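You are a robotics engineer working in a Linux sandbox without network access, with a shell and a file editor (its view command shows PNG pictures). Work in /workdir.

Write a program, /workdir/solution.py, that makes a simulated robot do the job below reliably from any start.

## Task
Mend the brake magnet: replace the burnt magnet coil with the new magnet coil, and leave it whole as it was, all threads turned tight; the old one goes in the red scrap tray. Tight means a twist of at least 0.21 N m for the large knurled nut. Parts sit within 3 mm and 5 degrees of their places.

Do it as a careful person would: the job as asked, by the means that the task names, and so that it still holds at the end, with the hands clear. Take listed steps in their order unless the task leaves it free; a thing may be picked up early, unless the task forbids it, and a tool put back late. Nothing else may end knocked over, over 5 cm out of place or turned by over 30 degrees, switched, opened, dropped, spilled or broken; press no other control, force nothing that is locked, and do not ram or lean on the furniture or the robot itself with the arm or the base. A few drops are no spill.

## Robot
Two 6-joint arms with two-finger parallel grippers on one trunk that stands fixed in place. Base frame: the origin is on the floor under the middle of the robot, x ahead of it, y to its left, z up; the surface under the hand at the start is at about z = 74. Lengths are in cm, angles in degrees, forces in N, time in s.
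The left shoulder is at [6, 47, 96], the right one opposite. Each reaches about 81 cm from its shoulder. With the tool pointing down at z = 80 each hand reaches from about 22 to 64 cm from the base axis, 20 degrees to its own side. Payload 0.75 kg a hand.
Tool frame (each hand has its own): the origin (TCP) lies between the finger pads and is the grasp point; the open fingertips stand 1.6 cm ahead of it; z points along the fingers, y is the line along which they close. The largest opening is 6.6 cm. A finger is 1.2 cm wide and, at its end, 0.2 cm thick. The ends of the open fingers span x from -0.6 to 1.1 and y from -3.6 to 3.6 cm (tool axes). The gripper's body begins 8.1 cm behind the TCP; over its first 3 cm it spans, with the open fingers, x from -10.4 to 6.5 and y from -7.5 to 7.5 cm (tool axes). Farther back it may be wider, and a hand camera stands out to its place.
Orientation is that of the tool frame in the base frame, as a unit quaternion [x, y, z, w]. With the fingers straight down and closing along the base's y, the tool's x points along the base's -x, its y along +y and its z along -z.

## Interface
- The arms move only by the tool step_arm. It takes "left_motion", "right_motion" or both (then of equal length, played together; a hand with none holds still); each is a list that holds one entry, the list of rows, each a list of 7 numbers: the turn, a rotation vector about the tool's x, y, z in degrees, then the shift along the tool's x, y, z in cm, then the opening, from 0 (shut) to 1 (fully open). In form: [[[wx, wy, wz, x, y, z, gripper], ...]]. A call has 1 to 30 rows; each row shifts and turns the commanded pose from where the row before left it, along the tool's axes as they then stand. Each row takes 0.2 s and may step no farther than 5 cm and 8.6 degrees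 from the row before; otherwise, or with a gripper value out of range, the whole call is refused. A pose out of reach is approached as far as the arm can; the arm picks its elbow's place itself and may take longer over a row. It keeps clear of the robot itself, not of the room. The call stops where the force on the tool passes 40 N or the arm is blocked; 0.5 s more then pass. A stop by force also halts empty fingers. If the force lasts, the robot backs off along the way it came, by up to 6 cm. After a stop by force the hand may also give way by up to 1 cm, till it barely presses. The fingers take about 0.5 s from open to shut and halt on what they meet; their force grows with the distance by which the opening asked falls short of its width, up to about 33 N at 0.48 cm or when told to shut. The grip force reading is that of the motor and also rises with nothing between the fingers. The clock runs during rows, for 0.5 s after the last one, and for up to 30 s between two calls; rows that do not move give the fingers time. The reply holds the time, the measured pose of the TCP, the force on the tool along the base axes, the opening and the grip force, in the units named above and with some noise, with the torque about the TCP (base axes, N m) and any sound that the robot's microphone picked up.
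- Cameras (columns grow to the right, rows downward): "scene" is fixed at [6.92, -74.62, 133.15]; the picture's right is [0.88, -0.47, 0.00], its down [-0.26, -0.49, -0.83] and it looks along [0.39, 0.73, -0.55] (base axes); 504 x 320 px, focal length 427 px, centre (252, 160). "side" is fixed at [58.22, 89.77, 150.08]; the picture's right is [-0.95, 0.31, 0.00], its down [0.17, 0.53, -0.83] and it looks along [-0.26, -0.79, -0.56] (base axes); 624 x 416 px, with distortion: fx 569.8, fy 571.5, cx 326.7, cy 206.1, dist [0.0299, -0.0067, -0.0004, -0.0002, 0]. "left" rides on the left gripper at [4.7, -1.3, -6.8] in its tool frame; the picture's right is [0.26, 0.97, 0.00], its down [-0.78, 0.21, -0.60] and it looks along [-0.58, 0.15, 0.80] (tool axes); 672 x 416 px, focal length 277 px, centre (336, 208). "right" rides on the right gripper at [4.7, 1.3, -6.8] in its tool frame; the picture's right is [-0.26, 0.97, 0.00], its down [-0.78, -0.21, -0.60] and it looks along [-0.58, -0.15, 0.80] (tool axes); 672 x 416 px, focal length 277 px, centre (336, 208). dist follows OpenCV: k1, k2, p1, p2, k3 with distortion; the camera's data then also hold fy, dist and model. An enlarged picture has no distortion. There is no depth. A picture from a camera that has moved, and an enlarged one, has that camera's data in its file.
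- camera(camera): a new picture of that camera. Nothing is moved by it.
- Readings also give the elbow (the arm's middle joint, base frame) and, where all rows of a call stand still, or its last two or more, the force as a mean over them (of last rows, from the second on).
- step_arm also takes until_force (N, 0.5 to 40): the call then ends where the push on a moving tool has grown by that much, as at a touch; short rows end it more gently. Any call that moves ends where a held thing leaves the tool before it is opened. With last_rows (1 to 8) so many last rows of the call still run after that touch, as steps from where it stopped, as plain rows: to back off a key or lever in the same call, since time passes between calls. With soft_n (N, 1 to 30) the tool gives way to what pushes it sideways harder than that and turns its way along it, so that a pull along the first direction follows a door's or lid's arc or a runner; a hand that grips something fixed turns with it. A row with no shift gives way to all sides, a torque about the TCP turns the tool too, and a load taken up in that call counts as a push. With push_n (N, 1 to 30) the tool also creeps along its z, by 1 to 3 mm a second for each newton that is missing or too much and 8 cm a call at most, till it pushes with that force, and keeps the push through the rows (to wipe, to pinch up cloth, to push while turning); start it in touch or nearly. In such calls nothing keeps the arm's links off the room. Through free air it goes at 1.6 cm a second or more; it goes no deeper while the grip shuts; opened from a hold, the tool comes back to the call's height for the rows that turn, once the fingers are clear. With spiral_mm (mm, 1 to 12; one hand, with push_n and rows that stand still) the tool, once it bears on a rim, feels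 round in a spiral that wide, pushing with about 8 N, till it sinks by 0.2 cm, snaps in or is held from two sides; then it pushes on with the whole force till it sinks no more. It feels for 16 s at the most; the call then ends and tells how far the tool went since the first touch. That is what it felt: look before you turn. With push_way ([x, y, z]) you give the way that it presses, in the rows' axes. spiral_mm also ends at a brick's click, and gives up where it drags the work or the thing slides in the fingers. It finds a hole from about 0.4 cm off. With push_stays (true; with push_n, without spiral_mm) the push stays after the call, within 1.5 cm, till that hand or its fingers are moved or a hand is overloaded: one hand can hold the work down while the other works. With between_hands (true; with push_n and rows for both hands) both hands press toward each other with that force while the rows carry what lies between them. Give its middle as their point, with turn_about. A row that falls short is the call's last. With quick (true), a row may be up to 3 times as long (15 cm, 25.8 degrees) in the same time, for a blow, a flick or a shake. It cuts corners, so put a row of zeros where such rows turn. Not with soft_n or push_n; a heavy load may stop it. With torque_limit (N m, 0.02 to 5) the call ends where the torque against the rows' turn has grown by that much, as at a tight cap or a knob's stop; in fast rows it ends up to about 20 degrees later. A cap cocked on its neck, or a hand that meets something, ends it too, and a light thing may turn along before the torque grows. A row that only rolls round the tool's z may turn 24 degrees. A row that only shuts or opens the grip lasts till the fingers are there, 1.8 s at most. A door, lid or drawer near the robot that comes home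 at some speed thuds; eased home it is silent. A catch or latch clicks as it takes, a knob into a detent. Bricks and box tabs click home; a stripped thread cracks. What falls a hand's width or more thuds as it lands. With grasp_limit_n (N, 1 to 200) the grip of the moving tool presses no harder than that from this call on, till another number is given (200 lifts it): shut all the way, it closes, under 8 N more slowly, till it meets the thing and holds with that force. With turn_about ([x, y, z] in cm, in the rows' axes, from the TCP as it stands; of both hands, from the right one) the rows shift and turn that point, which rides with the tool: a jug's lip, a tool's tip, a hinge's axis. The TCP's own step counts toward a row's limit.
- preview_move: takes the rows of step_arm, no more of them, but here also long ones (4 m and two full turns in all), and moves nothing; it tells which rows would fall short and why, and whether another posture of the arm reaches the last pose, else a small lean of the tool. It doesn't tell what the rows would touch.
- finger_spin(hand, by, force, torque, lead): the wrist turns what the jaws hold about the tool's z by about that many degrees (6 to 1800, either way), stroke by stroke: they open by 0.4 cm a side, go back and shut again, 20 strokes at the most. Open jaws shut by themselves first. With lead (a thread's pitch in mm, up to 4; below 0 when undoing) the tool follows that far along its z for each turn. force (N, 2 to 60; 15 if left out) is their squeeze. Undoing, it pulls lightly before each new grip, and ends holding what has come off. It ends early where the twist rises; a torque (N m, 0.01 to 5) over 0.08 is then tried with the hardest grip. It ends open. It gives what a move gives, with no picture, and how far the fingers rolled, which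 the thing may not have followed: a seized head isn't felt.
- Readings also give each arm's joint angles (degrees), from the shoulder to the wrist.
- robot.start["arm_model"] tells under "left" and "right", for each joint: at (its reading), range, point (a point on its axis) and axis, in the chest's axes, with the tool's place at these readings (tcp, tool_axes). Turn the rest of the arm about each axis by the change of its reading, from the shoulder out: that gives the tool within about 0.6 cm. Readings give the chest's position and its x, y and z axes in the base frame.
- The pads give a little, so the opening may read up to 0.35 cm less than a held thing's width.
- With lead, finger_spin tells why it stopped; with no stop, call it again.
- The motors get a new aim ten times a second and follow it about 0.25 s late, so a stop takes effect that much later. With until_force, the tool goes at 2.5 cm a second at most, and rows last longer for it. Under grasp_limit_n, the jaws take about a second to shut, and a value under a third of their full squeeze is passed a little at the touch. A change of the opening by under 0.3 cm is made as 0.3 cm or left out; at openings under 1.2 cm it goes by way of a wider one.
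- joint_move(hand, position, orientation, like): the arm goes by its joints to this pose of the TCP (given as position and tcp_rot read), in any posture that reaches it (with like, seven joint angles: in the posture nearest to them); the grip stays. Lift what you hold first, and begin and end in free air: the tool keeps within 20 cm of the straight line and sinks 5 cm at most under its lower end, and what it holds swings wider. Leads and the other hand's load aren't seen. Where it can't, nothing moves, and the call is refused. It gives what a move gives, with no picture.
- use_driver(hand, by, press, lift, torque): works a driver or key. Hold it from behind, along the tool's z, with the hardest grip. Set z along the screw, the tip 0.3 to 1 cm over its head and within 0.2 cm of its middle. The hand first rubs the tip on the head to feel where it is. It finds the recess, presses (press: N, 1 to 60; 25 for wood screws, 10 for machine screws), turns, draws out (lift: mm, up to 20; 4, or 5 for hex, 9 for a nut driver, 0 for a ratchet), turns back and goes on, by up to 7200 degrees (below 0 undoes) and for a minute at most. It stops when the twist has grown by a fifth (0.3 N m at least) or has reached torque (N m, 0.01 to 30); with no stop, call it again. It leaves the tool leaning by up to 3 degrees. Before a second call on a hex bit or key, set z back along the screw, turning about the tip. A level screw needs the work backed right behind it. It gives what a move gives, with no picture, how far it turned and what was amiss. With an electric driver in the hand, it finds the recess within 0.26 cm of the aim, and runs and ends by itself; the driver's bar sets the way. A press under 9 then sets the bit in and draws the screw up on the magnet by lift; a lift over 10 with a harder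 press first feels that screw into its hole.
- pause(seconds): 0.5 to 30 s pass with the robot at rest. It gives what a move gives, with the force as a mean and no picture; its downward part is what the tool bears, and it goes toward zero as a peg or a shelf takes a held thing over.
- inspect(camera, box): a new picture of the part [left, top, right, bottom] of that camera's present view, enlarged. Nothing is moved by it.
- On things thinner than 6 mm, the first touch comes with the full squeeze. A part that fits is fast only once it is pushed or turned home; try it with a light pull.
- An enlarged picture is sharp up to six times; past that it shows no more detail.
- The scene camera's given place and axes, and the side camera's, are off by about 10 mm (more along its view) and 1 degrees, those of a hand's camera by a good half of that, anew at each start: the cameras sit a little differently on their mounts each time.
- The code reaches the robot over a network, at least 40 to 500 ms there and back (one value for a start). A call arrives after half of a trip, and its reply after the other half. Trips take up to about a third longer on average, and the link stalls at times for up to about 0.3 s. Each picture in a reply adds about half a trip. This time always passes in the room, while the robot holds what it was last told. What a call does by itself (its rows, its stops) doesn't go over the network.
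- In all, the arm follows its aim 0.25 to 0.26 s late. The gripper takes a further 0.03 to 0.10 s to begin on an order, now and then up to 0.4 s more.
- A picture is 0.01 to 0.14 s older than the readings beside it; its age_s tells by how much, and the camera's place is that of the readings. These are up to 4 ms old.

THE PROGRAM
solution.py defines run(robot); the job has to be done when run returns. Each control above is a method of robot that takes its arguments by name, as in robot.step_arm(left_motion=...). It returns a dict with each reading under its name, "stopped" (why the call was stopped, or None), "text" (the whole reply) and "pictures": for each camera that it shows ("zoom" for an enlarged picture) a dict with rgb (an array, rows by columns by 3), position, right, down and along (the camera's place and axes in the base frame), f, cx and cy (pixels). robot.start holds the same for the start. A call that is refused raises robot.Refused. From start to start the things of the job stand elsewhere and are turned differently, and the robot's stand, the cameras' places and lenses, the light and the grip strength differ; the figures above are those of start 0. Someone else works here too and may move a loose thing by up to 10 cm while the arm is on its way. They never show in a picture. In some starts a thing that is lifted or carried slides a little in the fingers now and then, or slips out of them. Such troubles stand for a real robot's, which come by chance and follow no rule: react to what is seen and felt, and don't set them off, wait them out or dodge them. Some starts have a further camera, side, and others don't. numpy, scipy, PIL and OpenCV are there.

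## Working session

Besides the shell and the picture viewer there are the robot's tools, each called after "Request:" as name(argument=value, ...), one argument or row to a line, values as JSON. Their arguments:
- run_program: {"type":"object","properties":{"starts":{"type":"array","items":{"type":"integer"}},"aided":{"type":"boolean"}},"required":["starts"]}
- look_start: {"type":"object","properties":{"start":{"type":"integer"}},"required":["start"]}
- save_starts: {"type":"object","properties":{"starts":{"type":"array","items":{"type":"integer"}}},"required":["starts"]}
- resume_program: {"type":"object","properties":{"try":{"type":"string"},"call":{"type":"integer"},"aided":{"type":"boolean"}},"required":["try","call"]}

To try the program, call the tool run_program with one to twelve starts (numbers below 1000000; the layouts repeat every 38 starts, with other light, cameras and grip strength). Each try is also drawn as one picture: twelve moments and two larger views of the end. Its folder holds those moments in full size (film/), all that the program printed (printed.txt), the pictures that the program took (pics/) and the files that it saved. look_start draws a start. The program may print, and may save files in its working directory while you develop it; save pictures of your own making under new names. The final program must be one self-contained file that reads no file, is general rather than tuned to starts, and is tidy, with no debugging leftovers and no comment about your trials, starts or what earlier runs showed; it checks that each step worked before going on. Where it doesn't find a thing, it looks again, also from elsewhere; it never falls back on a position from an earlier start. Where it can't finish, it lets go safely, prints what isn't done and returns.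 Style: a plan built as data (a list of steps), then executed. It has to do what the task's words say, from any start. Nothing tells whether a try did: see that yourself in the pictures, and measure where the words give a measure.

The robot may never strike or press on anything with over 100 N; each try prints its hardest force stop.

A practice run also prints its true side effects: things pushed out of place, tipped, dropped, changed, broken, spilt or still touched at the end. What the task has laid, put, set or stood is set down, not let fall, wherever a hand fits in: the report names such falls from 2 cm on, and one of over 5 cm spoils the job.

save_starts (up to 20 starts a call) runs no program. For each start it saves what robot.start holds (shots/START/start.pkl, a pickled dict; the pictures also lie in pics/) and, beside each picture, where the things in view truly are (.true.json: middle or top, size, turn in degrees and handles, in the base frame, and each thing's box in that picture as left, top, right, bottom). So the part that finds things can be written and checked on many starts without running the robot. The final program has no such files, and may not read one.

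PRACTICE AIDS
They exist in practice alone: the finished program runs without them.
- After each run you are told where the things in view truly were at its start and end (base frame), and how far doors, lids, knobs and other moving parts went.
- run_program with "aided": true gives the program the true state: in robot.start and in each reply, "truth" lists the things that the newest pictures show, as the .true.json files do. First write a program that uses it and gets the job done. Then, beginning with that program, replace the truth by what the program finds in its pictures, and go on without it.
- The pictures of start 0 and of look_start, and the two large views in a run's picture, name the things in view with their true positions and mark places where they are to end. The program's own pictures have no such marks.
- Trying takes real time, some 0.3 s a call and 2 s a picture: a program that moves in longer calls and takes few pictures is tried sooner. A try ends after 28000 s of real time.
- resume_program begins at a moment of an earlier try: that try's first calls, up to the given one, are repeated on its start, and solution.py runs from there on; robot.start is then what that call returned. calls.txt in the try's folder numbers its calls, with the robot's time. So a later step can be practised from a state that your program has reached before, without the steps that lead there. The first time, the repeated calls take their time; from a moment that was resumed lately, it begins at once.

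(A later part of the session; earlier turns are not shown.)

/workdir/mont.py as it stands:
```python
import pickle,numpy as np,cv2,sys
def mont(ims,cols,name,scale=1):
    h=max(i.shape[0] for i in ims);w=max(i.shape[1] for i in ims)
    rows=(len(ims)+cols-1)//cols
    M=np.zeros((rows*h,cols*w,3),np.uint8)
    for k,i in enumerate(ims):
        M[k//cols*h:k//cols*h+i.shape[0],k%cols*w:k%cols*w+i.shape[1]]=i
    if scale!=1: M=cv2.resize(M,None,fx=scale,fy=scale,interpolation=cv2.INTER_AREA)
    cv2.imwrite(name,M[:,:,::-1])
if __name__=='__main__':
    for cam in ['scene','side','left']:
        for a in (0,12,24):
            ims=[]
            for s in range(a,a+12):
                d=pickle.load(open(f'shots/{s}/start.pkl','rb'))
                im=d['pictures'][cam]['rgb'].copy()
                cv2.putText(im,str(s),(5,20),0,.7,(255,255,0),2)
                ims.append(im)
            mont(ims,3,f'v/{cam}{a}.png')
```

```bash
cd /workdir; cat pr.sh; ./pr.sh 036_start57 0 200 190 | head -130
```

```text
#!/bin/bash
# pr.sh run_start from to : printed lines whose call number is in range
awk -v lo=${2:-0} -v hi=${3:-99999} '{ if (match($0,/^[0-9]+@/)) n=substr($0,1,RLENGTH-1)+0; else if (match($0,/^   \[[0-9]+/)) n=substr($0,5,RLENGTH-4)+0; if ($0 ~ /^ *$/) exit; if (n>=lo && n<=hi) print }' /workdir/runs/$1/printed.txt | grep -v "\]  \['stops so far" | cut -c1-${4:-190}
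13@23 spot magnet frame l True m0.81/0.81/915 [ 36.31  10.81  74.  ] y-33.9 t0 T[36.1, 10.8, 78.7] -123.0 0
13@23 spot magnet frame l True m0.77/0.77/415 [ 36.61  10.52  74.  ] y-33.9 t0 T[36.1, 10.8, 78.7] -123.0 0
13@23 spot magnet frame r True m0.79/0.79/697 [ 35.18  11.46  74.  ] y-29.3 t0 T[36.1, 10.8, 78.7] -123.0 0
13@23 spot magnet frame r True m0.83/0.83/916 [ 34.55  11.59  74.  ] y-29.6 t0 T[36.1, 10.8, 78.7] -123.0 0
13@23 spot magnet frame l True m0.80/0.80/736 [ 36.45  10.91  74.  ] y-33.3 t0 T[36.1, 10.8, 78.7] -123.0 0
13@23 spot magnet frame l True m0.81/0.81/915 [ 36.59  10.74  74.  ] y-32.9 t0 T[36.1, 10.8, 78.7] -123.0 0
16@54 spot magnet frame l True m0.81/0.81/742 [ 36.79  10.81  74.  ] y-32.6 t0 T[36.1, 10.8, 78.7] -123.0 0
16@54 spot scrap tray l True m0.92/0.92/649 [ 34.76  32.17  75.5 ] y0.4 t0 T[34.5, 32.0, 75.5] -90.0 0
16@54 spot new coil r True m0.91/0.91/211 [ 29.6  -15.54  76.51] y-0.0 t0 T[28.7, -15.7, 76.5] 68.0 0
Done: look over the bench
16@54 next_leg ===== knurled nut > bench left pinch 0 lean -0 turn -15 efforts 0.0 0.1 tilt 0 [ 36.5  50.5]
18@72 confirm magnet frame l True m0.89/0.89/550 [ 36.97  10.9   74.  ] y-32.6 t0 T[36.1, 10.8, 78.7] -123.0 0
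20@74 confirm magnet frame l True m0.78/0.78/446 [ 36.99  10.87  74.  ] y-32.6 t0 T[36.1, 10.8, 78.7] -123.0 0
43@145 comes_off False z 85.35
48@158 comes_off True z 86.15
51@165 check_hold [ 0.05 -0.01  1.97] lean 0.3 rel [-21.59  32.78   3.56] tilt 0.7 yaw 32.2 T[35.6, 49.9, 78.5] 59.0 0
54@170 lower True to -0.03 rel [-21.58  33.09   0.03] tilt 0.6 yaw 32.6
57@174 confirm knurled nut l True m0.87/0.87/92 [ 36.57  50.33  75.27] y-0.0 t0 T[35.7, 50.1, 75.0] 59.0 0
Done: take off the nut
57@174 next_leg ===== yoke plate > bench left pinch 0 lean -0 turn 0 efforts 0.3 1.4 tilt 0 [ 44.5  46.5]
59@179 confirm magnet frame l True m0.86/0.86/470 [ 37.02  10.88  74.  ] y-32.6 t0 T[36.1, 10.8, 78.7] -123.0 0
61@181 confirm magnet frame l True m0.80/0.80/339 [ 37.06  10.9   74.  ] y-32.6 t0 T[36.1, 10.8, 78.7] -123.0 0
   [67 step_arm t=191.3] stopped in row 5 (left hand): the held thing left the tool; the commanded pose is now the  []
Trying again: stopped in row 5 (left hand): the held thing left the tool
71@196 confirm magnet frame l True m0.67/0.67/488 [ 37.05  10.88  74.  ] y-32.9 t0 T[36.1, 10.8, 78.7] -123.0 0
74@199 spot yoke plate l False m0.42/0.41/122 at [ 44.22  15.39  74.52] T[41.1, 16.7, 75.8] 57.0 134
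75@199 spot yoke plate l False m0.00/0.00/0 at [ 38.35  10.04  81.89] T[41.1, 16.7, 75.8] 57.0 134
76@199 spot yoke plate l False m0.03/0.01/34 at [ 31.97   9.27  74.52] T[41.1, 16.7, 75.8] 57.0 134
77@199 spot yoke plate l False m0.35/0.35/244 at [ 62.5  -16.5   74.52] T[41.1, 16.7, 75.8] 57.0 134
80@223 spot yoke plate l False m0.83/0.31/48 at [ 43.5   16.    74.52] T[41.1, 16.7, 75.8] 57.0 134
81@223 spot yoke plate l False m0.00/0.00/0 at [ 38.35  10.04  81.89] T[41.1, 16.7, 75.8] 57.0 134
82@223 spot yoke plate l False m0.24/0.24/244 at [ 53.    30.    74.52] T[41.1, 16.7, 75.8] 57.0 134
83@223 spot yoke plate l False m0.29/0.29/244 at [ 67.5   41.    74.52] T[41.1, 16.7, 75.8] 57.0 134
86@248 spot yoke plate l False m0.38/0.30/101 at [ 43.5   15.    74.52] T[41.1, 16.7, 75.8] 57.0 134
87@248 spot yoke plate l False m0.76/0.13/21 at [ 38.35  10.04  81.89] T[41.1, 16.7, 75.8] 57.0 134
88@248 spot yoke plate l False m0.78/0.14/22 at [ 33.79   5.15  74.52] T[41.1, 16.7, 75.8] 57.0 134
89@248 spot yoke plate l False m0.00/0.00/0 at [ 31.24 -59.1   74.52] T[41.1, 16.7, 75.8] 57.0 134
92@274 spot yoke plate l False m0.00/0.00/12 at [ 32.5   10.    74.52] T[41.1, 16.7, 75.8] 57.0 134
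93@274 spot yoke plate l False m0.00/0.00/0 at [ 38.35  10.04  81.89] T[41.1, 16.7, 75.8] 57.0 134
94@274 spot yoke plate l False m0.00/0.00/0 at [ 73.19  30.47  74.52] T[41.1, 16.7, 75.8] 57.0 134
95@274 spot yoke plate l False m0.00/0.00/0 at [ 72.17  59.87  74.52] T[41.1, 16.7, 75.8] 57.0 134
98@284 spot yoke plate l False m0.48/0.48/128 at [ 43.5   16.    74.52] T[41.1, 16.7, 75.8] 57.0 134
99@284 spot yoke plate l False m0.00/0.00/0 at [ 38.35  10.04  81.89] T[41.1, 16.7, 75.8] 57.0 134
100@284 spot yoke plate l False m0.25/0.00/169 at [ 53.    30.    74.52] T[41.1, 16.7, 75.8] 57.0 134
101@284 spot yoke plate l False m0.97/0.46/60 at [ 32.56   9.53  74.52] T[41.1, 16.7, 75.8] 57.0 134
104@311 spot yoke plate l False m0.53/0.53/184 at [ 44.    15.    74.52] T[41.1, 16.7, 75.8] 57.0 134
105@311 spot yoke plate l False m0.00/0.00/2 at [ 38.35  10.04  81.89] T[41.1, 16.7, 75.8] 57.0 134
106@311 spot yoke plate l False m0.95/0.32/42 at [ 32.01   8.8   74.52] T[41.1, 16.7, 75.8] 57.0 134
107@311 spot yoke plate l False m0.00/0.00/0 at [ 37.59   6.78  74.52] T[41.1, 16.7, 75.8] 57.0 134
110@338 spot yoke plate l False m0.51/0.51/173 at [ 43.5   15.5   74.52] T[41.1, 16.7, 75.8] 57.0 134
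111@338 spot yoke plate l False m0.00/0.00/0 at [ 38.35  10.04  81.89] T[41.1, 16.7, 75.8] 57.0 134
112@338 spot yoke plate l False m0.00/0.00/0 at [ 74.56  31.15  74.52] T[41.1, 16.7, 75.8] 57.0 134
113@338 spot yoke plate l False m0.00/0.00/0 at [ 71.    24.    74.52] T[41.1, 16.7, 75.8] 57.0 134
116@350 spot yoke plate l False m0.63/0.42/83 at [ 43.    16.5   74.52] T[41.1, 16.7, 75.8] 57.0 134
117@350 spot yoke plate l True m0.69/0.69/129 [ 39.76   9.31  81.99] y57.3 t2 STRAY True T[41.1, 16.7, 75.8] 57.0 134
117@350 next_leg ===== yoke plate > bench left pinch 1 lean -0 turn 0 efforts 5.8 1.7 tilt 0 [ 44.5  46.5]
119@366 confirm yoke plate l True m0.44/0.44/104 [ 38.32   9.37  79.1 ] y57.9 t2 STRAY True T[41.1, 16.7, 75.8] 57.0 134
121@368 confirm yoke plate l False m0.27/0.27/114 [ 38.32   9.37  79.1 ] y57.9 t2 STRAY True T[41.1, 16.7, 75.8] 57.0 134
Trying again: the yoke plate is not where it was
125@375 confirm magnet frame l True m0.67/0.67/492 [ 37.07  10.84  74.  ] y-32.8 t0 T[36.1, 10.8, 78.7] -123.0 0
128@376 spot yoke plate l False m0.38/0.33/110 at [ 44.    15.5   74.52] T[41.1, 16.7, 75.8] 57.0 134
129@376 spot yoke plate l False m0.00/0.00/0 at [ 38.37  10.    81.89] T[41.1, 16.7, 75.8] 57.0 134
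130@376 spot yoke plate l False m0.15/0.04/34 at [ 31.99   8.38  74.52] T[41.1, 16.7, 75.8] 57.0 134
131@376 spot yoke plate l False m0.33/0.33/244 at [ 62.5  -13.5   74.52] T[41.1, 16.7, 75.8] 57.0 134
134@395 spot yoke plate l False m0.81/0.33/52 at [ 43.5   16.    74.52] T[41.1, 16.7, 75.8] 57.0 134
135@395 spot yoke plate l False m0.00/0.00/0 at [ 38.37  10.    81.89] T[41.1, 16.7, 75.8] 57.0 134
136@395 spot yoke plate l False m0.54/0.54/239 at [ 31.94   9.62  74.52] T[41.1, 16.7, 75.8] 57.0 134
137@395 spot yoke plate l False m0.31/0.31/244 at [ 53.5   30.    74.52] T[41.1, 16.7, 75.8] 57.0 134
140@419 spot yoke plate l True m0.82/0.68/104 [ 42.79  17.33  75.72] y-32.1 t12 STRAY True T[41.1, 16.7, 75.8] 57.0 134
140@419 next_leg ===== yoke plate > bench left pinch 0 lean -0 turn 0 efforts 51.0 1.4 tilt 0 [ 44.5  46.5]
142@428 confirm yoke plate l True m0.46/0.46/156 [ 42.59  16.89  75.11] y-32.8 t10 STRAY True T[41.1, 16.7, 75.8] 57.0 134
144@430 confirm yoke plate l False m0.30/0.30/129 [ 42.59  16.89  75.11] y-32.8 t10 STRAY True T[41.1, 16.7, 75.8] 57.0 134
Trying again: the yoke plate is not where it was
148@436 confirm magnet frame l True m0.66/0.66/492 [ 37.15  10.91  74.  ] y-32.5 t0 T[36.1, 10.8, 78.7] -123.0 0
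151@438 spot yoke plate l False m0.49/0.49/190 at [ 44.    15.5   74.52] T[41.1, 16.7, 75.8] 57.0 134
152@438 spot yoke plate l False m0.00/0.00/0 at [ 38.46  10.07  81.89] T[41.1, 16.7, 75.8] 57.0 134
153@438 spot yoke plate l False m0.00/0.00/17 at [ 32.44   7.75  74.52] T[41.1, 16.7, 75.8] 57.0 134
154@438 spot yoke plate l False m0.40/0.40/244 at [ 61.5  -16.    74.52] T[41.1, 16.7, 75.8] 57.0 134
157@458 spot yoke plate l False m0.41/0.40/123 at [ 43.5   16.    74.52] T[41.1, 16.7, 75.8] 57.0 134
158@458 spot yoke plate l False m0.00/0.00/0 at [ 38.46  10.07  81.89] T[41.1, 16.7, 75.8] 57.0 134
159@458 spot yoke plate l False m0.25/0.25/244 at [ 52.5   30.    74.52] T[41.1, 16.7, 75.8] 57.0 134
160@458 spot yoke plate l False m0.00/0.00/0 at [ 76.22  40.1   74.52] T[41.1, 16.7, 75.8] 57.0 134
163@474 spot yoke plate l False m0.47/0.46/123 at [ 42.92  15.36  74.52] T[41.1, 16.7, 75.8] 57.0 134
164@474 spot yoke plate l False m0.53/0.53/149 at [ 38.46  10.07  81.89] T[41.1, 16.7, 75.8] 57.0 134
165@474 spot yoke plate l False m0.53/0.53/156 at [ 31.7    7.2   74.52] T[41.1, 16.7, 75.8] 57.0 134
166@474 spot yoke plate l False m0.00/0.00/0 at [ 17.93 -58.09  74.52] T[41.1, 16.7, 75.8] 57.0 134
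169@493 spot yoke plate l False m0.00/0.00/0 at [ 33.    10.    74.52] T[41.1, 16.7, 75.8] 57.0 134
170@493 spot yoke plate l False m0.00/0.00/0 at [ 38.46  10.07  81.89] T[41.1, 16.7, 75.8] 57.0 134
171@493 spot yoke plate l False m0.00/0.00/0 at [ 68.5   27.5   74.52] T[41.1, 16.7, 75.8] 57.0 134
172@493 spot yoke plate l False m0.00/0.00/0 at [ 73.5   30.5   74.52] T[41.1, 16.7, 75.8] 57.0 134
175@500 spot yoke plate l False m0.46/0.46/131 at [ 43.5   16.    74.52] T[41.1, 16.7, 75.8] 57.0 134
176@500 spot yoke plate l False m0.00/0.00/0 at [ 38.46  10.07  81.89] T[41.1, 16.7, 75.8] 57.0 134
177@500 spot yoke plate l False m0.26/0.00/168 at [ 53.    30.    74.52] T[41.1, 16.7, 75.8] 57.0 134
178@500 spot yoke plate l False m0.00/0.00/10 at [ 32.5    9.    74.52] T[41.1, 16.7, 75.8] 57.0 134
181@517 spot yoke plate l False m0.46/0.46/167 at [ 44.    15.    74.52] T[41.1, 16.7, 75.8] 57.0 134
182@517 spot yoke plate l False m0.00/0.00/2 at [ 38.46  10.07  81.89] T[41.1, 16.7, 75.8] 57.0 134
183@517 spot yoke plate l False m0.95/0.31/41 at [ 32.01   8.81  74.52] T[41.1, 16.7, 75.8] 57.0 134
184@517 spot yoke plate l False m0.00/0.00/9 at [ 37.5    6.5   74.52] T[41.1, 16.7, 75.8] 57.0 134
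187@536 spot yoke plate l False m0.46/0.46/154 at [ 43.5   15.5   74.52] T[41.1, 16.7, 75.8] 57.0 134
188@536 spot yoke plate l False m0.00/0.00/0 at [ 38.46  10.07  81.89] T[41.1, 16.7, 75.8] 57.0 134
189@536 spot yoke plate l False m0.00/0.00/0 at [ 70.    23.54  74.52] T[41.1, 16.7, 75.8] 57.0 134
190@536 spot yoke plate l False m0.00/0.00/0 at [ 74.    30.5   74.52] T[41.1, 16.7, 75.8] 57.0 134
193@545 spot yoke plate l True m0.59/0.59/146 [ 42.14  17.39  74.15] y-32.6 t27 STRAY True T[41.1, 16.7, 75.8] 57.0 134
193@545 next_leg ===== yoke plate > bench left pinch 0 lean 7 turn 0 efforts 99.2 2.0 tilt 0 [ 44.5  46.5]
195@556 confirm yoke plate l True m0.81/0.81/202 [ 42.23  17.04  75.85] y-33.3 t42 STRAY True T[41.1, 16.7, 75.8] 57.0 134
197@558 confirm yoke plate l True m0.87/0.87/92 [ 42.28  17.09  75.93] y-33.1 t44 STRAY True T[41.1, 16.7, 75.8] 57.0 134
```

View /workdir/runs/036_start57/film.png

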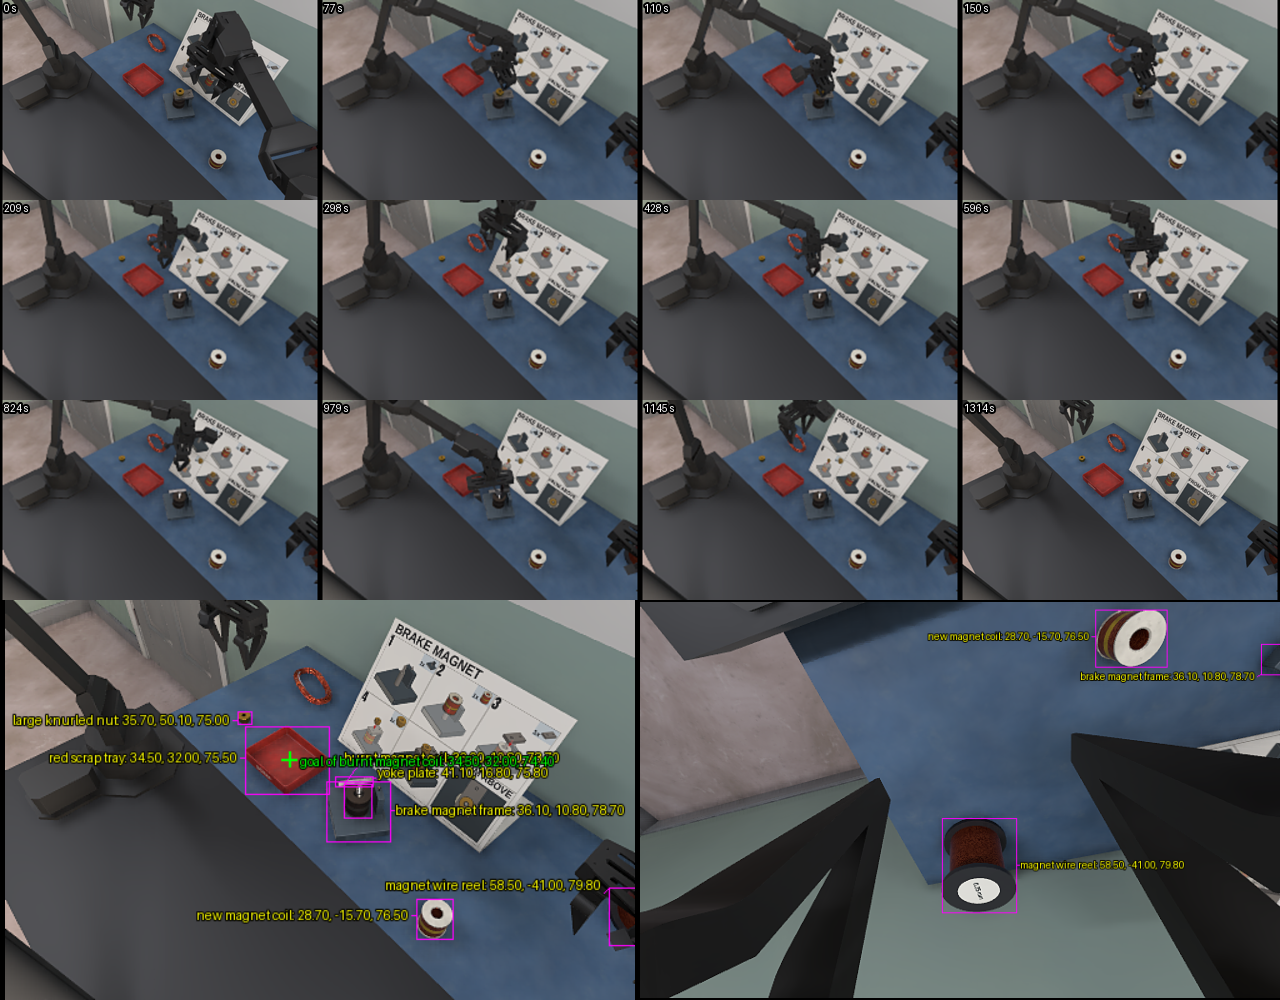

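```bash
cd /workdir; ./pr.sh 036_start57 193 470 170 | grep -v "False m" | head -70; cat rp.py; cat lib.py; cat cl.py
```

```text
193@545 spot yoke plate l True m0.59/0.59/146 [ 42.14  17.39  74.15] y-32.6 t27 STRAY True T[41.1, 16.7, 75.8] 57.0 134
193@545 next_leg ===== yoke plate > bench left pinch 0 lean 7 turn 0 efforts 99.2 2.0 tilt 0 [ 44.5  46.5]
195@556 confirm yoke plate l True m0.81/0.81/202 [ 42.23  17.04  75.85] y-33.3 t42 STRAY True T[41.1, 16.7, 75.8] 57.0 134
197@558 confirm yoke plate l True m0.87/0.87/92 [ 42.28  17.09  75.93] y-33.1 t44 STRAY True T[41.1, 16.7, 75.8] 57.0 134
204@566 settle 0.1 miss [ 0.19  0.17  0.43]
Trying again: the fingers do not get round the yoke plate
208@576 confirm magnet frame l True m0.65/0.65/482 [ 37.22  11.02  74.  ] y-32.7 t0 T[36.1, 10.8, 78.7] -123.0 0
223@614 spot yoke plate l True m0.59/0.59/174 [ 42.46  15.94  73.59] y145.9 t16 STRAY True T[41.0, 16.7, 75.8] 57.0 135
223@614 next_leg ===== yoke plate > bench left pinch 1 lean -23 turn 0 efforts 93.2 5.4 tilt 0 [ 44.5  46.5]
225@623 confirm yoke plate l True m0.44/0.44/148 [ 42.66  16.45  72.9 ] y147.8 t17 STRAY True T[41.0, 16.7, 75.8] 57.0 135
Trying again: the yoke plate is not where it was
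231@632 confirm magnet frame l True m0.67/0.67/491 [ 37.21  10.96  74.  ] y-33.1 t0 T[36.1, 10.8, 78.7] -123.0 0
277@770 spot yoke plate l True m0.68/0.68/134 [ 41.16  11.15  76.74] y-122.7 t5 STRAY True T[41.0, 16.7, 75.8] 57.0 135
277@770 next_leg ===== yoke plate > bench left pinch 0 lean 15 turn 0 efforts 14.3 6.5 tilt 12 [ 44.5  46.5]
279@789 confirm yoke plate l True m0.55/0.55/106 [ 41.15  10.84  77.11] y-122.4 t4 STRAY True T[41.0, 16.7, 75.8] 57.0 135
281@791 confirm yoke plate l True m0.53/0.53/104 [ 41.17  10.82  77.1 ] y-122.6 t3 STRAY True T[41.0, 16.7, 75.8] 57.0 135
   [284 step_arm t=795.1] stopped in row 2 (left hand): the force on the tool passed its limit at 40 N (the readings []
284@795 !! settle stopped in row 2 (left hand): the force on the tool passed its limit at 40 N (the readings are from after the stop)
Trying again: stopped in row 2 (left hand): the force on the tool passed its limit at 40 N (the readings are from after the stop)
288@802 confirm magnet frame l True m0.67/0.67/487 [ 37.2   10.98  74.  ] y-33.0 t0 T[36.1, 10.8, 78.7] -123.0 0
298@833 spot yoke plate l True m0.63/0.63/170 [ 40.95  10.75  77.18] y-122.6 t4 STRAY True T[41.0, 16.7, 75.8] 57.0 135
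298@833 next_leg ===== yoke plate > bench right pinch 1 lean -23 turn 0 efforts 90.4 5.0 tilt 0 [ 42.5 -21.5]
301@854 confirm yoke plate r True m0.53/0.53/73 [ 38.99  12.17  77.59] y-124.0 t4 STRAY True T[41.0, 16.7, 75.8] 57.0 135
303@856 confirm yoke plate r None m0.46/0.21/27 [ 38.99  12.17  77.59] y-124.0 t4 STRAY True T[41.0, 16.7, 75.8] 57.0 135
309@863 settle 0.25 miss [ 1.06 -0.12  1.09]
   [310 step_arm t=864.1] stopped in row 3 (right hand): the force on the tool passed its limit at 40 N (the reading []
310@864 !! settle stopped in row 3 (right hand): the force on the tool passed its limit at 40 N (the readings are from after the stop)
Trying again: stopped in row 3 (right hand): the force on the tool passed its limit at 40 N (the readings are from after the stop)
314@869 confirm magnet frame r True m0.67/0.67/538 [ 37.26  11.01  74.  ] y-32.6 t0 T[36.1, 10.8, 78.7] -123.0 0
326@895 spot yoke plate r True m0.74/0.74/129 [ 38.9    6.55  75.82] y57.2 t10 STRAY True T[41.0, 16.7, 75.8] 57.0 135
326@895 next_leg ===== yoke plate > bench right pinch 0 lean -15 turn 0 efforts 35.0 2.0 tilt 0 [ 42.5 -21.5]
328@923 confirm yoke plate r True m0.48/0.48/112 [ 38.75   6.96  76.14] y57.2 t10 STRAY True T[41.0, 16.7, 75.8] 57.0 135
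Trying again: the yoke plate is not where it was
334@932 confirm magnet frame r True m0.67/0.67/507 [ 37.32  11.05  74.  ] y-32.6 t0 T[36.1, 10.8, 78.7] -123.0 0
337@934 spot yoke plate r True m0.58/0.56/120 [ 40.42  14.86  77.2 ] y-43.1 t15 STRAY True T[41.0, 16.7, 75.8] 57.0 135
337@934 next_leg ===== yoke plate > bench left pinch 1 lean -7 turn 0 efforts 96.1 3.0 tilt 0 [ 44.5  46.5]
345@952 spot yoke plate l True m0.96/0.63/83 [ 29.87  12.4   74.52] y-122.3 t0 T[41.0, 16.7, 75.8] 57.0 135
345@952 next_leg ===== yoke plate > bench left pinch 1 lean -7 turn 0 efforts 73.6 2.4 tilt 0 [ 44.5  46.5]
347@979 confirm yoke plate l True m0.50/0.50/139 [ 30.26  12.59  74.52] y-121.8 t0 T[41.0, 16.7, 75.8] 57.0 135
349@981 confirm yoke plate l True m0.44/0.44/128 [ 30.38  12.49  74.52] y-121.2 t0 T[41.0, 16.7, 75.8] 57.0 135
   [354 step_arm t=987.3] stopped in row 2 (left hand): the force on the tool passed its limit at 44 N (the readings []
354@987 !! settle stopped in row 2 (left hand): the force on the tool passed its limit at 44 N (the readings are from after the stop)
Trying again: stopped in row 2 (left hand): the force on the tool passed its limit at 44 N (the readings are from after the stop)
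358@995 confirm magnet frame l True m0.44/0.44/323 [ 35.52  11.93  74.  ] y-32.3 t0 T[36.1, 10.8, 78.7] -123.0 0
367@1020 spot yoke plate l True m0.58/0.58/140 [ 39.78  16.11  75.9 ] y144.5 t13 STRAY True T[41.1, 16.8, 75.8] 57.0 135
367@1020 next_leg ===== yoke plate > bench left pinch 1 lean -0 turn 0 efforts 27.4 1.7 tilt 0 [ 44.5  46.5]
369@1032 confirm yoke plate l True m0.51/0.51/193 [ 40.57  17.11  75.62] y145.7 t13 STRAY True T[41.1, 16.8, 75.8] 57.0 135
Trying again: the yoke plate is not where it was
375@1041 confirm magnet frame l True m0.60/0.60/583 [ 36.67  11.37  74.  ] y-34.1 t0 T[36.1, 10.8, 78.7] -123.0 0
421@1178 spot yoke plate l True m0.67/0.67/144 [ 40.79  11.62  76.57] y-123.2 t3 STRAY True T[41.1, 16.8, 75.8] 57.0 135
421@1178 next_leg ===== yoke plate > bench left pinch 0 lean 7 turn 0 efforts 55.8 2.0 tilt 0 [ 44.5  46.5]
423@1196 confirm yoke plate l True m0.44/0.44/120 [ 40.88  11.65  77.02] y-123.1 t3 STRAY True T[41.1, 16.8, 75.8] 57.0 135
425@1198 confirm yoke plate l True m0.55/0.55/85 [ 40.84  11.58  76.84] y-123.3 t3 STRAY True T[41.1, 16.8, 75.8] 57.0 135
432@1206 settle 0.1 miss [ 0.28  0.3   0.  ]
Trying again: the fingers missed the yoke plate
437@1216 confirm magnet frame l True m0.70/0.70/498 [ 36.59  11.3   74.  ] y-33.5 t0 T[36.1, 10.8, 78.7] -123.0 0
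447@1240 spot yoke plate l True m0.62/0.62/141 [ 40.49  11.03  76.87] y-122.9 t8 STRAY True T[41.1, 16.8, 75.8] 57.0 135
447@1240 next_leg ===== yoke plate > bench left pinch 1 lean 22 turn 0 efforts 92.7 4.5 tilt 0 [ 44.5  46.5]
458@1286 spot yoke plate l True m0.69/0.69/135 [ 42.43  13.45  75.18] y56.2 t19 STRAY True T[41.1, 16.8, 75.8] 57.0 135
458@1286 next_leg ===== yoke plate > bench left pinch 0 lean 7 turn 0 efforts 72.2 2.0 tilt 0 [ 44.5  46.5]
460@1301 confirm yoke plate l True m0.54/0.54/74 [ 42.67  13.4   74.44] y56.5 t20 STRAY True T[41.1, 16.8, 75.8] 57.0 135
462@1304 confirm yoke plate l None m0.23/0.13/35 [ 42.67  13.4   74.44] y56.5 t20 STRAY True T[41.1, 16.8, 75.8] 57.0 135
   [463 step_arm t=1305.8] stopped in row 3 (left hand): the force on the tool passed its limit at 40 N (the readings []
463@1306 !! settle stopped in row 3 (left hand): the force on the tool passed its limit at 40 N (the readings are from after the stop)
Trying again: stopped in row 3 (left hand): the force on the tool passed its limit at 40 N (the readings are from after the stop)
Stopped: the yoke plate did not get to its place. Not done: take off the yoke plate; put the burnt coil in the scrap tray; fit the new coil; refit the yoke plate; screw t
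"""offline replay: ns=replay(run[,src]) runs the run's solution (or src) against its log; ns['LOOKS'] = (index, arm copy, picture); ns['FITS'] = (index, fit)"""
import pickle,glob,copy,sys,numpy as np,cv2
from mont import mont
class End(BaseException): pass
def folder(run): return run if run.startswith('runs') else sorted(glob.glob(f'/workdir/runs/*{run}'))[-1]
def replay(run,src=None,quiet=True,upto=10**9):
    d=folder(run);log=pickle.load(open(d+'/log.pkl','rb'))[:upto+1]
    code=src or open(d+'/solution.py').read()
    code=code.split('# ---------------------------------------------------------------- dev wrapper')[0]
    ns={'__name__':'sol'}
    if quiet: ns['print']=lambda *a,**k:None
    exec(compile(code,'sol','exec'),ns)
    class R:
        class Refused(Exception): pass
        def __init__(s): s.start=log[0][2];s.i=0;s.truth={t['name']:t for t in s.start.get('truth',[])}
        def __getattr__(s,name):
            def call(**k):
                s.i+=1
                if s.i>=len(log): raise End()
                n,_,r=log[s.i]
                if n!=name: print('diverged at',s.i,n,name);raise End()
                s.truth.update({t['name']:t for t in r.get('truth',[])})
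                if 'refused' in r: raise s.Refused(r['refused'])
                return r
            return call
    r=R();ns['LOOKS']=[];ns['FITS']=[];ns['LOG']=log;ns['ROBOT']=r
    look=ns['Arm'].look
    def look2(a,*x,**k):
        p=look(a,*x,**k);ns['LOOKS'].append((r.i,copy.copy(a),p));return p
    ns['Arm'].look=look2
    solve=ns['Fit'].solve
    def solve2(f,*x,**k):
        o=solve(f,*x,**k);f.picture.edge_maps={};ns['FITS'].append((r.i,f));return o
    ns['Fit'].solve=solve2
    try: ns['run'](r)
    except End: pass
    return ns
def draw(ns,p,place,bodies,others=(),scale=1,text='',im=None,col=(0,255,0)):
    if im is None: im=cv2.resize(p.rgb,None,fx=scale,fy=scale,interpolation=cv2.INTER_CUBIC)
    _,px,_=ns['visible_edges'](p,place,bodies,others)
    for u in px: cv2.circle(im,tuple(np.round(((u+.5)*scale-.5)*8).astype(int).tolist()),6,col,-1,cv2.LINE_AA,3)
    cv2.putText(im,text,(4,20),0,.7,(255,255,0),2);return im
def drawfit(ns,i,f,scale=1): return draw(ns,f.picture,f.place(f.x),f.bodies,f.others,scale,f'{i} m{f.match:.2f} n{f.points}')
if __name__=='__main__':
    a=sys.argv;lo,hi=(int(a[2]),int(a[3])) if len(a)>3 else (1,10**9)
    ns=replay(a[1],upto=hi+1)
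    best={}
    for i,f in ns['FITS']:
        if lo<=i<=hi: best.setdefault(i,[]).append(f)
    ims=[]
    for i,fs in best.items():
        im=None;groups={}
        for f in fs:
            k=(id(f.picture),tuple(id(b[0]) for b in f.bodies))
            if k not in groups or f.match>groups[k].match: groups[k]=f
        pics={}
        for f,col in zip(groups.values(),[(0,255,0),(255,0,255),(0,255,255),(255,128,0)]*5): pics[id(f.picture)]=draw(ns,f.picture,f.place(f.x),f.bodies,f.others,1,'',pics.get(id(f.picture)),col)
        for k,im in pics.items():
            cv2.putText(im,f'{i} '+' '.join(f'{f.match:.2f}/{f.points}' for f in groups.values() if id(f.picture)==k),(4,20),0,.7,(255,255,0),2);ims.append(im)
    print(list(best));n=len(ims);cols=2 if n<=4 else 3 if n<=12 else 4
    mont(ims[:24],cols,'v/a.png',1 if n<=4 else .8 if n<=9 else .6)
import pickle,time,types,glob,sys,json
exec(''.join(open(f).read() for f in sorted(glob.glob('/workdir/src/[a-h]_*.py'))))
np.set_printoptions(precision=2,suppress=True,linewidth=220,sign=' ',floatmode='fixed')
def load(run):
    if not run.startswith('runs'): run=sorted(glob.glob(f'/workdir/runs/*{run}'))[-1]
    return pickle.load(open(run+'/log.pkl','rb'))
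# cl.py run hand lo hi : raw per-call readings (no replay)
import pickle,glob,sys,numpy as np
run,h,lo,hi=sys.argv[1],sys.argv[2],int(sys.argv[3]),int(sys.argv[4])
log=pickle.load(open(sorted(glob.glob(f'/workdir/runs/*{run}'))[-1]+'/log.pkl','rb'))
for i in range(lo,min(hi+1,len(log))):
    n,k,r=log[i]
    if h+'_motion' not in k: continue
    m=np.array(k[h+'_motion'][0]);q=r[h+'_joint angles']
    print(i,f't{r["time"]:.0f} n{len(m)} roll {m[:,2].sum():.0f} dz {m[:,5].sum():.2f} g{m[-1,6]:.2f}','q',*[f'{x:.1f}' for x in q[:2]+q[3:]],'p',*r[h+'_position'],'F',*[round(x) for x in r[h+'_force']],'Tz',r[h+'_ft_torque'][2],'w',r[h+'_gripper_width'],(r['stopped'] or '')[15:75])
```

```bash
cd /workdir; ./pr.sh 036_start62 125 200 200 | head -70
```

```text
127@292 check_hold [ 1.99  0.03  3.79] lean -28.2 rel [-0.03 -0.04 10.64] tilt 0.5 yaw 24.9 T[42.6, 2.9, 87.1] -67.0 0
127@292 confirm magnet frame r True m0.74/0.74/104 [ 43.01   3.17  74.  ] y8.2 t0 T[42.8, 3.1, 78.7] -84.0 0
133@300 settle 0.05 miss [ 0.04  0.04  0.02]
134@301 lower True to 8.80 rel [ 0.16  0.15  8.78] tilt 0.3 yaw 24.9
135@303 lower True to 7.15 rel [ 0.08  0.16  7.02] tilt 0.2 yaw 25.0
136@304 lower True to 5.50 rel [ 0.08  0.1   5.28] tilt 0.3 yaw 25.2
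137@306 lower True to 3.85 rel [ 0.06  0.09  3.69] tilt 0.1 yaw 25.0
138@307 lower True to 2.20 rel [ 0.04  0.06  2.26] tilt 0.2 yaw 25.1
141@311 confirm magnet frame r True m0.58/0.58/373 [ 42.92   3.13  74.  ] y8.3 t0 T[42.8, 3.1, 78.7] -84.0 0
141@311 check_seat m0.59/0.59/166 [ 0.12  0.03  0.04] [-0.02 -0.07  0.  ] T[42.8, 3.1, 78.7] -68.0 0
Done: fit the new coil
141@311 next_leg ===== yoke plate > magnet frame left pinch 0 lean -7 turn 0 efforts 0.5 1.5 tilt 0 
144@319 confirm yoke plate l True m0.61/0.61/194 [ 47.97  45.62  74.52] y-1.0 t0 T[48.4, 45.6, 74.5] -93.0 0
146@322 confirm yoke plate l True m0.75/0.75/196 [ 48.04  45.52  74.52] y-1.0 t0 T[48.4, 45.6, 74.5] -93.0 0
153@334 check_hold [ 1.42  0.    1.74] lean -7.4 rel [-0.85  5.91 11.64] tilt 0.4 yaw -0.0 T[43.2, 9.1, 86.2] -84.0 1
153@334 confirm magnet frame l True m0.52/0.52/184 [ 42.65   2.99  74.  ] y9.1 t0 T[42.8, 3.1, 78.7] -84.0 0
154@334 check_hold [ 1.42  0.    1.73] lean -7.3 rel [-0.43  5.9  11.74] tilt 0.6 yaw -0.7 T[43.2, 9.1, 86.2] -84.0 1
154@334 confirm magnet frame l True m0.55/0.55/191 [ 42.69   2.92  74.  ] y9.0 t0 T[42.8, 3.1, 78.7] -84.0 0
157@339 check_hold [ 1.42  0.01  1.74] lean -7.3 rel [  0.05   0.05  10.29] tilt 0.0 yaw 0.0 T[44.7, 3.3, 84.8] -84.0 0
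157@339 confirm magnet frame l True m0.88/0.88/88 [ 42.39   2.87  74.  ] y9.1 t0 T[42.8, 3.1, 78.7] -84.0 0
163@347 settle 0.05 miss [ 0.01 -0.07 -0.06]
165@349 check_hold [ 1.42  0.01  1.73] lean -7.5 rel [ 0.1  -0.22  9.54] tilt 0.7 yaw -0.2 T[44.5, 3.0, 84.1] -84.0 1
168@357 lower True to 8.80 rel [-0.04  0.    8.23] tilt 0.2 yaw 0.1
169@359 lower True to 7.38 rel [ 0.01 -0.02  7.49] tilt 0.4 yaw 0.1
172@362 confirm magnet frame l True m0.70/0.70/353 [ 42.43   2.73  74.  ] y9.2 t0 T[42.8, 3.1, 78.7] -84.0 0
172@362 check_seat m0.75/0.75/168 [ 0.01 -0.01 -0.02] [-0.25 -0.31  0.22] T[44.3, 3.2, 81.8] -83.0 0
Done: refit the yoke plate
172@362 next_leg ===== knurled nut > magnet frame left pinch 0 lean -0 turn 0 efforts 0.1 0.7 tilt 0 
174@367 confirm knurled nut l True m0.59/0.59/93 [ 36.2   42.99  75.27] y-15.0 t0 T[36.3, 43.1, 75.0] 100.0 0
176@369 confirm knurled nut l True m0.69/0.69/104 [ 36.07  42.97  75.27] y-15.0 t0 T[36.3, 43.1, 75.0] 100.0 0
   [181 step_arm t=377.5] stopped in row 5 (left hand): the held thing left the tool; the commanded pose is now the  []
Trying again: stopped in row 5 (left hand): the held thing left the tool
186@382 spot knurled nut l True m0.73/0.73/113 [ 35.56  39.49  75.57] y-115.8 t90 STRAY False T[36.3, 42.0, 75.5] 150.0 90
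186@382 next_leg ===== knurled nut > bench left pinch 0 lean -52 turn 0 efforts 6.0 13.7 tilt 12 [ 36.  43.]
188@394 confirm knurled nut l True m0.53/0.53/112 [ 35.13  39.52  75.57] y-116.0 t90 STRAY False T[36.3, 42.0, 75.5] 150.0 90
190@397 confirm knurled nut l False m0.39/0.00/117 [ 35.13  39.52  75.57] y-116.0 t90 STRAY False T[36.3, 42.0, 75.5] 150.0 90
Trying again: the knurled nut is not where it was
195@404 spot knurled nut l True m0.78/0.78/112 [ 36.29  36.71  75.57] y-111.1 t90 STRAY False T[36.3, 42.0, 75.5] 150.0 90
195@404 next_leg ===== knurled nut > bench left pinch 0 lean -52 turn 0 efforts 6.1 13.7 tilt 12 [ 36.  43.]
197@416 confirm knurled nut l True m0.60/0.60/112 [ 34.79  36.64  75.57] y-111.9 t90 STRAY False T[36.3, 42.0, 75.5] 150.0 90
199@418 confirm knurled nut l False m0.11/0.00/85 [ 34.79  36.64  75.57] y-111.9 t90 STRAY False T[36.3, 42.0, 75.5] 150.0 90
Trying again: the knurled nut is not where it was
```

```bash
cd /workdir; ./pr.sh 036_start73 140 210 200 | head -70
```

```text
141@286 confirm yoke plate r True m0.90/0.90/197 [ 39.18 -30.81  74.52] y30.2 t0 T[39.3, -31.1, 74.5] -60.0 0
147@296 check_hold [ 1.33 -0.    1.69] lean -6.9 rel [-0.51 -5.98 11.56] tilt 0.6 yaw -0.1 T[44.3, -9.4, 86.1] -128.0 0
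147@296 confirm magnet frame r True m0.71/0.71/313 [46.7  -3.69 74.  ] y-39.0 t0 T[47.1, -4.1, 78.7] -128.0 0
148@296 check_hold [ 1.33 -0.    1.68] lean -7.0 rel [-0.34 -5.82 11.57] tilt 0.3 yaw 1.4 T[44.3, -9.4, 86.1] -128.0 0
148@296 confirm magnet frame r True m0.63/0.63/312 [46.68 -3.64 74.  ] y-38.9 t0 T[47.1, -4.1, 78.7] -128.0 0
151@301 check_hold [ 1.32 -0.    1.69] lean -6.9 rel [  0.09   0.    10.43] tilt 2.4 yaw 0.2 T[48.2, -5.2, 85.0] -129.0 3
151@301 confirm magnet frame r True m0.76/0.76/179 [46.68 -3.64 74.  ] y-38.2 t0 T[47.1, -4.1, 78.7] -128.0 0
157@308 settle 0.05 miss [-0.06 -0.02 -0.22]
158@310 lower True to 8.80 rel [ 0.06  0.02  8.87] tilt 1.8 yaw 0.2
159@311 lower True to 7.38 rel [ 0.04  0.12  7.66] tilt 1.5 yaw 0.2
162@314 confirm magnet frame r True m0.69/0.69/425 [46.97 -3.45 74.  ] y-37.8 t0 T[47.1, -4.1, 78.7] -128.0 0
162@314 check_seat m0.86/0.86/193 [-0.03  0.01  0.08] [ 0.43  0.66  0.08] T[48.3, -5.0, 81.8] -128.0 0
Done: refit the yoke plate
162@314 next_leg ===== knurled nut > magnet frame right pinch 0 lean -0 turn 0 efforts 0.1 14.9 tilt 0 
164@319 confirm knurled nut r True m0.75/0.75/106 [ 39.55 -19.15  75.27] y44.8 t0 T[39.6, -19.6, 75.0] 81.0 0
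166@322 confirm knurled nut r True m0.81/0.81/105 [ 39.48 -19.24  75.27] y44.8 t0 T[39.6, -19.6, 75.0] 81.0 0
174@334 check_hold [ 0.03  0.01  2.09] lean 0.7 rel [-5.99 -0.32 11.24] tilt 3.9 yaw 90.1 T[42.3, -0.6, 86.2] 88.0 3
174@334 confirm magnet frame r True m0.62/0.62/584 [46.99 -3.43 74.  ] y-37.9 t0 T[47.1, -4.1, 78.7] -128.0 0
175@334 check_hold [ 0.04  0.01  2.09] lean 0.6 rel [-5.94 -0.25 11.3 ] tilt 4.1 yaw 90.2 T[42.3, -0.6, 86.2] 88.0 3
175@334 confirm magnet frame r True m0.59/0.59/588 [47.06 -3.38 74.  ] y-37.9 t0 T[47.1, -4.1, 78.7] -128.0 0
178@342 settle 0.2 miss [-0.1  -0.18 -0.13]
179@342 check_hold [ 0.03  0.01  2.12] lean 0.4 rel [ 0.02 -0.21 10.24] tilt 3.5 yaw -120.3 T[46.9, -4.3, 85.2] -122.0 3
179@342 confirm magnet frame r True m0.67/0.67/291 [47.09 -3.31 74.  ] y-37.9 t0 T[47.1, -4.1, 78.7] -128.0 0
181@345 settle 0.05 miss [-0.06 -0.04 -0.03]
   [186 step_arm t=353.1] stopped in row 2 (right hand): the force on the tool passed its limit at 40 N (the reading []
186@353 !! comes_off stopped in row 2 (right hand): the force on the tool passed its limit at 40 N (the readings are from after the stop)
Trying again: stopped in row 2 (right hand): the force on the tool passed its limit at 40 N (the readings are from after the stop)
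   [187 step_arm t=354.8] stopped in row 3 (right hand): the force on the tool passed its limit at 40 N (the reading []
Trying again: stopped in row 3 (right hand): the force on the tool passed its limit at 40 N (the readings are from after the stop)
   [188 step_arm t=356.6] stopped in row 3 (right hand): the force on the tool passed its limit at 40 N (the reading []
Trying again: stopped in row 3 (right hand): the force on the tool passed its limit at 40 N (the readings are from after the stop)
   [189 step_arm t=358.6] stopped in row 4 (right hand): the force on the tool passed its limit at 40 N (the reading []
Trying again: stopped in row 4 (right hand): the force on the tool passed its limit at 40 N (the readings are from after the stop)
   [190 step_arm t=360.3] stopped in row 4 (right hand): the force on the tool passed its limit at 40 N (the reading []
Trying again: stopped in row 4 (right hand): the force on the tool passed its limit at 40 N (the readings are from after the stop)
   [191 step_arm t=362.0] stopped in row 3 (right hand): the force on the tool passed its limit at 40 N (the reading []
Trying again: stopped in row 3 (right hand): the force on the tool passed its limit at 40 N (the readings are from after the stop)
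   [192 step_arm t=363.7] stopped in row 4 (right hand): the force on the tool passed its limit at 40 N (the reading []
Trying again: stopped in row 4 (right hand): the force on the tool passed its limit at 40 N (the readings are from after the stop)
   [193 step_arm t=365.4] stopped in row 4 (right hand): the force on the tool passed its limit at 40 N (the reading []
Trying again: stopped in row 4 (right hand): the force on the tool passed its limit at 40 N (the readings are from after the stop)
   [194 step_arm t=367.1] stopped in row 3 (right hand): the force on the tool passed its limit at 40 N (the reading []
Trying again: stopped in row 3 (right hand): the force on the tool passed its limit at 40 N (the readings are from after the stop)
   [195 step_arm t=368.7] stopped in row 3 (right hand): the force on the tool passed its limit at 40 N (the reading []
Trying again: stopped in row 3 (right hand): the force on the tool passed its limit at 40 N (the readings are from after the stop)
   [196 step_arm t=370.4] stopped in row 3 (right hand): the force on the tool passed its limit at 40 N (the reading []
Trying again: stopped in row 3 (right hand): the force on the tool passed its limit at 40 N (the readings are from after the stop)
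   [197 step_arm t=372.2] stopped in row 4 (right hand): the force on the tool passed its limit at 40 N (the reading []
Trying again: stopped in row 4 (right hand): the force on the tool passed its limit at 40 N (the readings are from after the stop)
   [198 step_arm t=373.9] stopped in row 4 (right hand): the force on the tool passed its limit at 40 N (the reading []
Trying again: stopped in row 4 (right hand): the force on the tool passed its limit at 40 N (the readings are from after the stop)
   [199 step_arm t=375.6] stopped in row 4 (right hand): the force on the tool passed its limit at 40 N (the reading []
Trying again: stopped in row 4 (right hand): the force on the tool passed its limit at 40 N (the readings are from after the stop)
Stopped: the knurled nut did not get to its place. Not done: screw the nut on tight; take the hands clear
   [200 step_arm t=377.8] stopped in row 5 (right hand): the force on the tool passed its limit at 40 N (the reading []
   [201 step_arm t=379.0] stopped in row 3 (right hand): the force on the tool passed its limit at 40 N (the reading []
```

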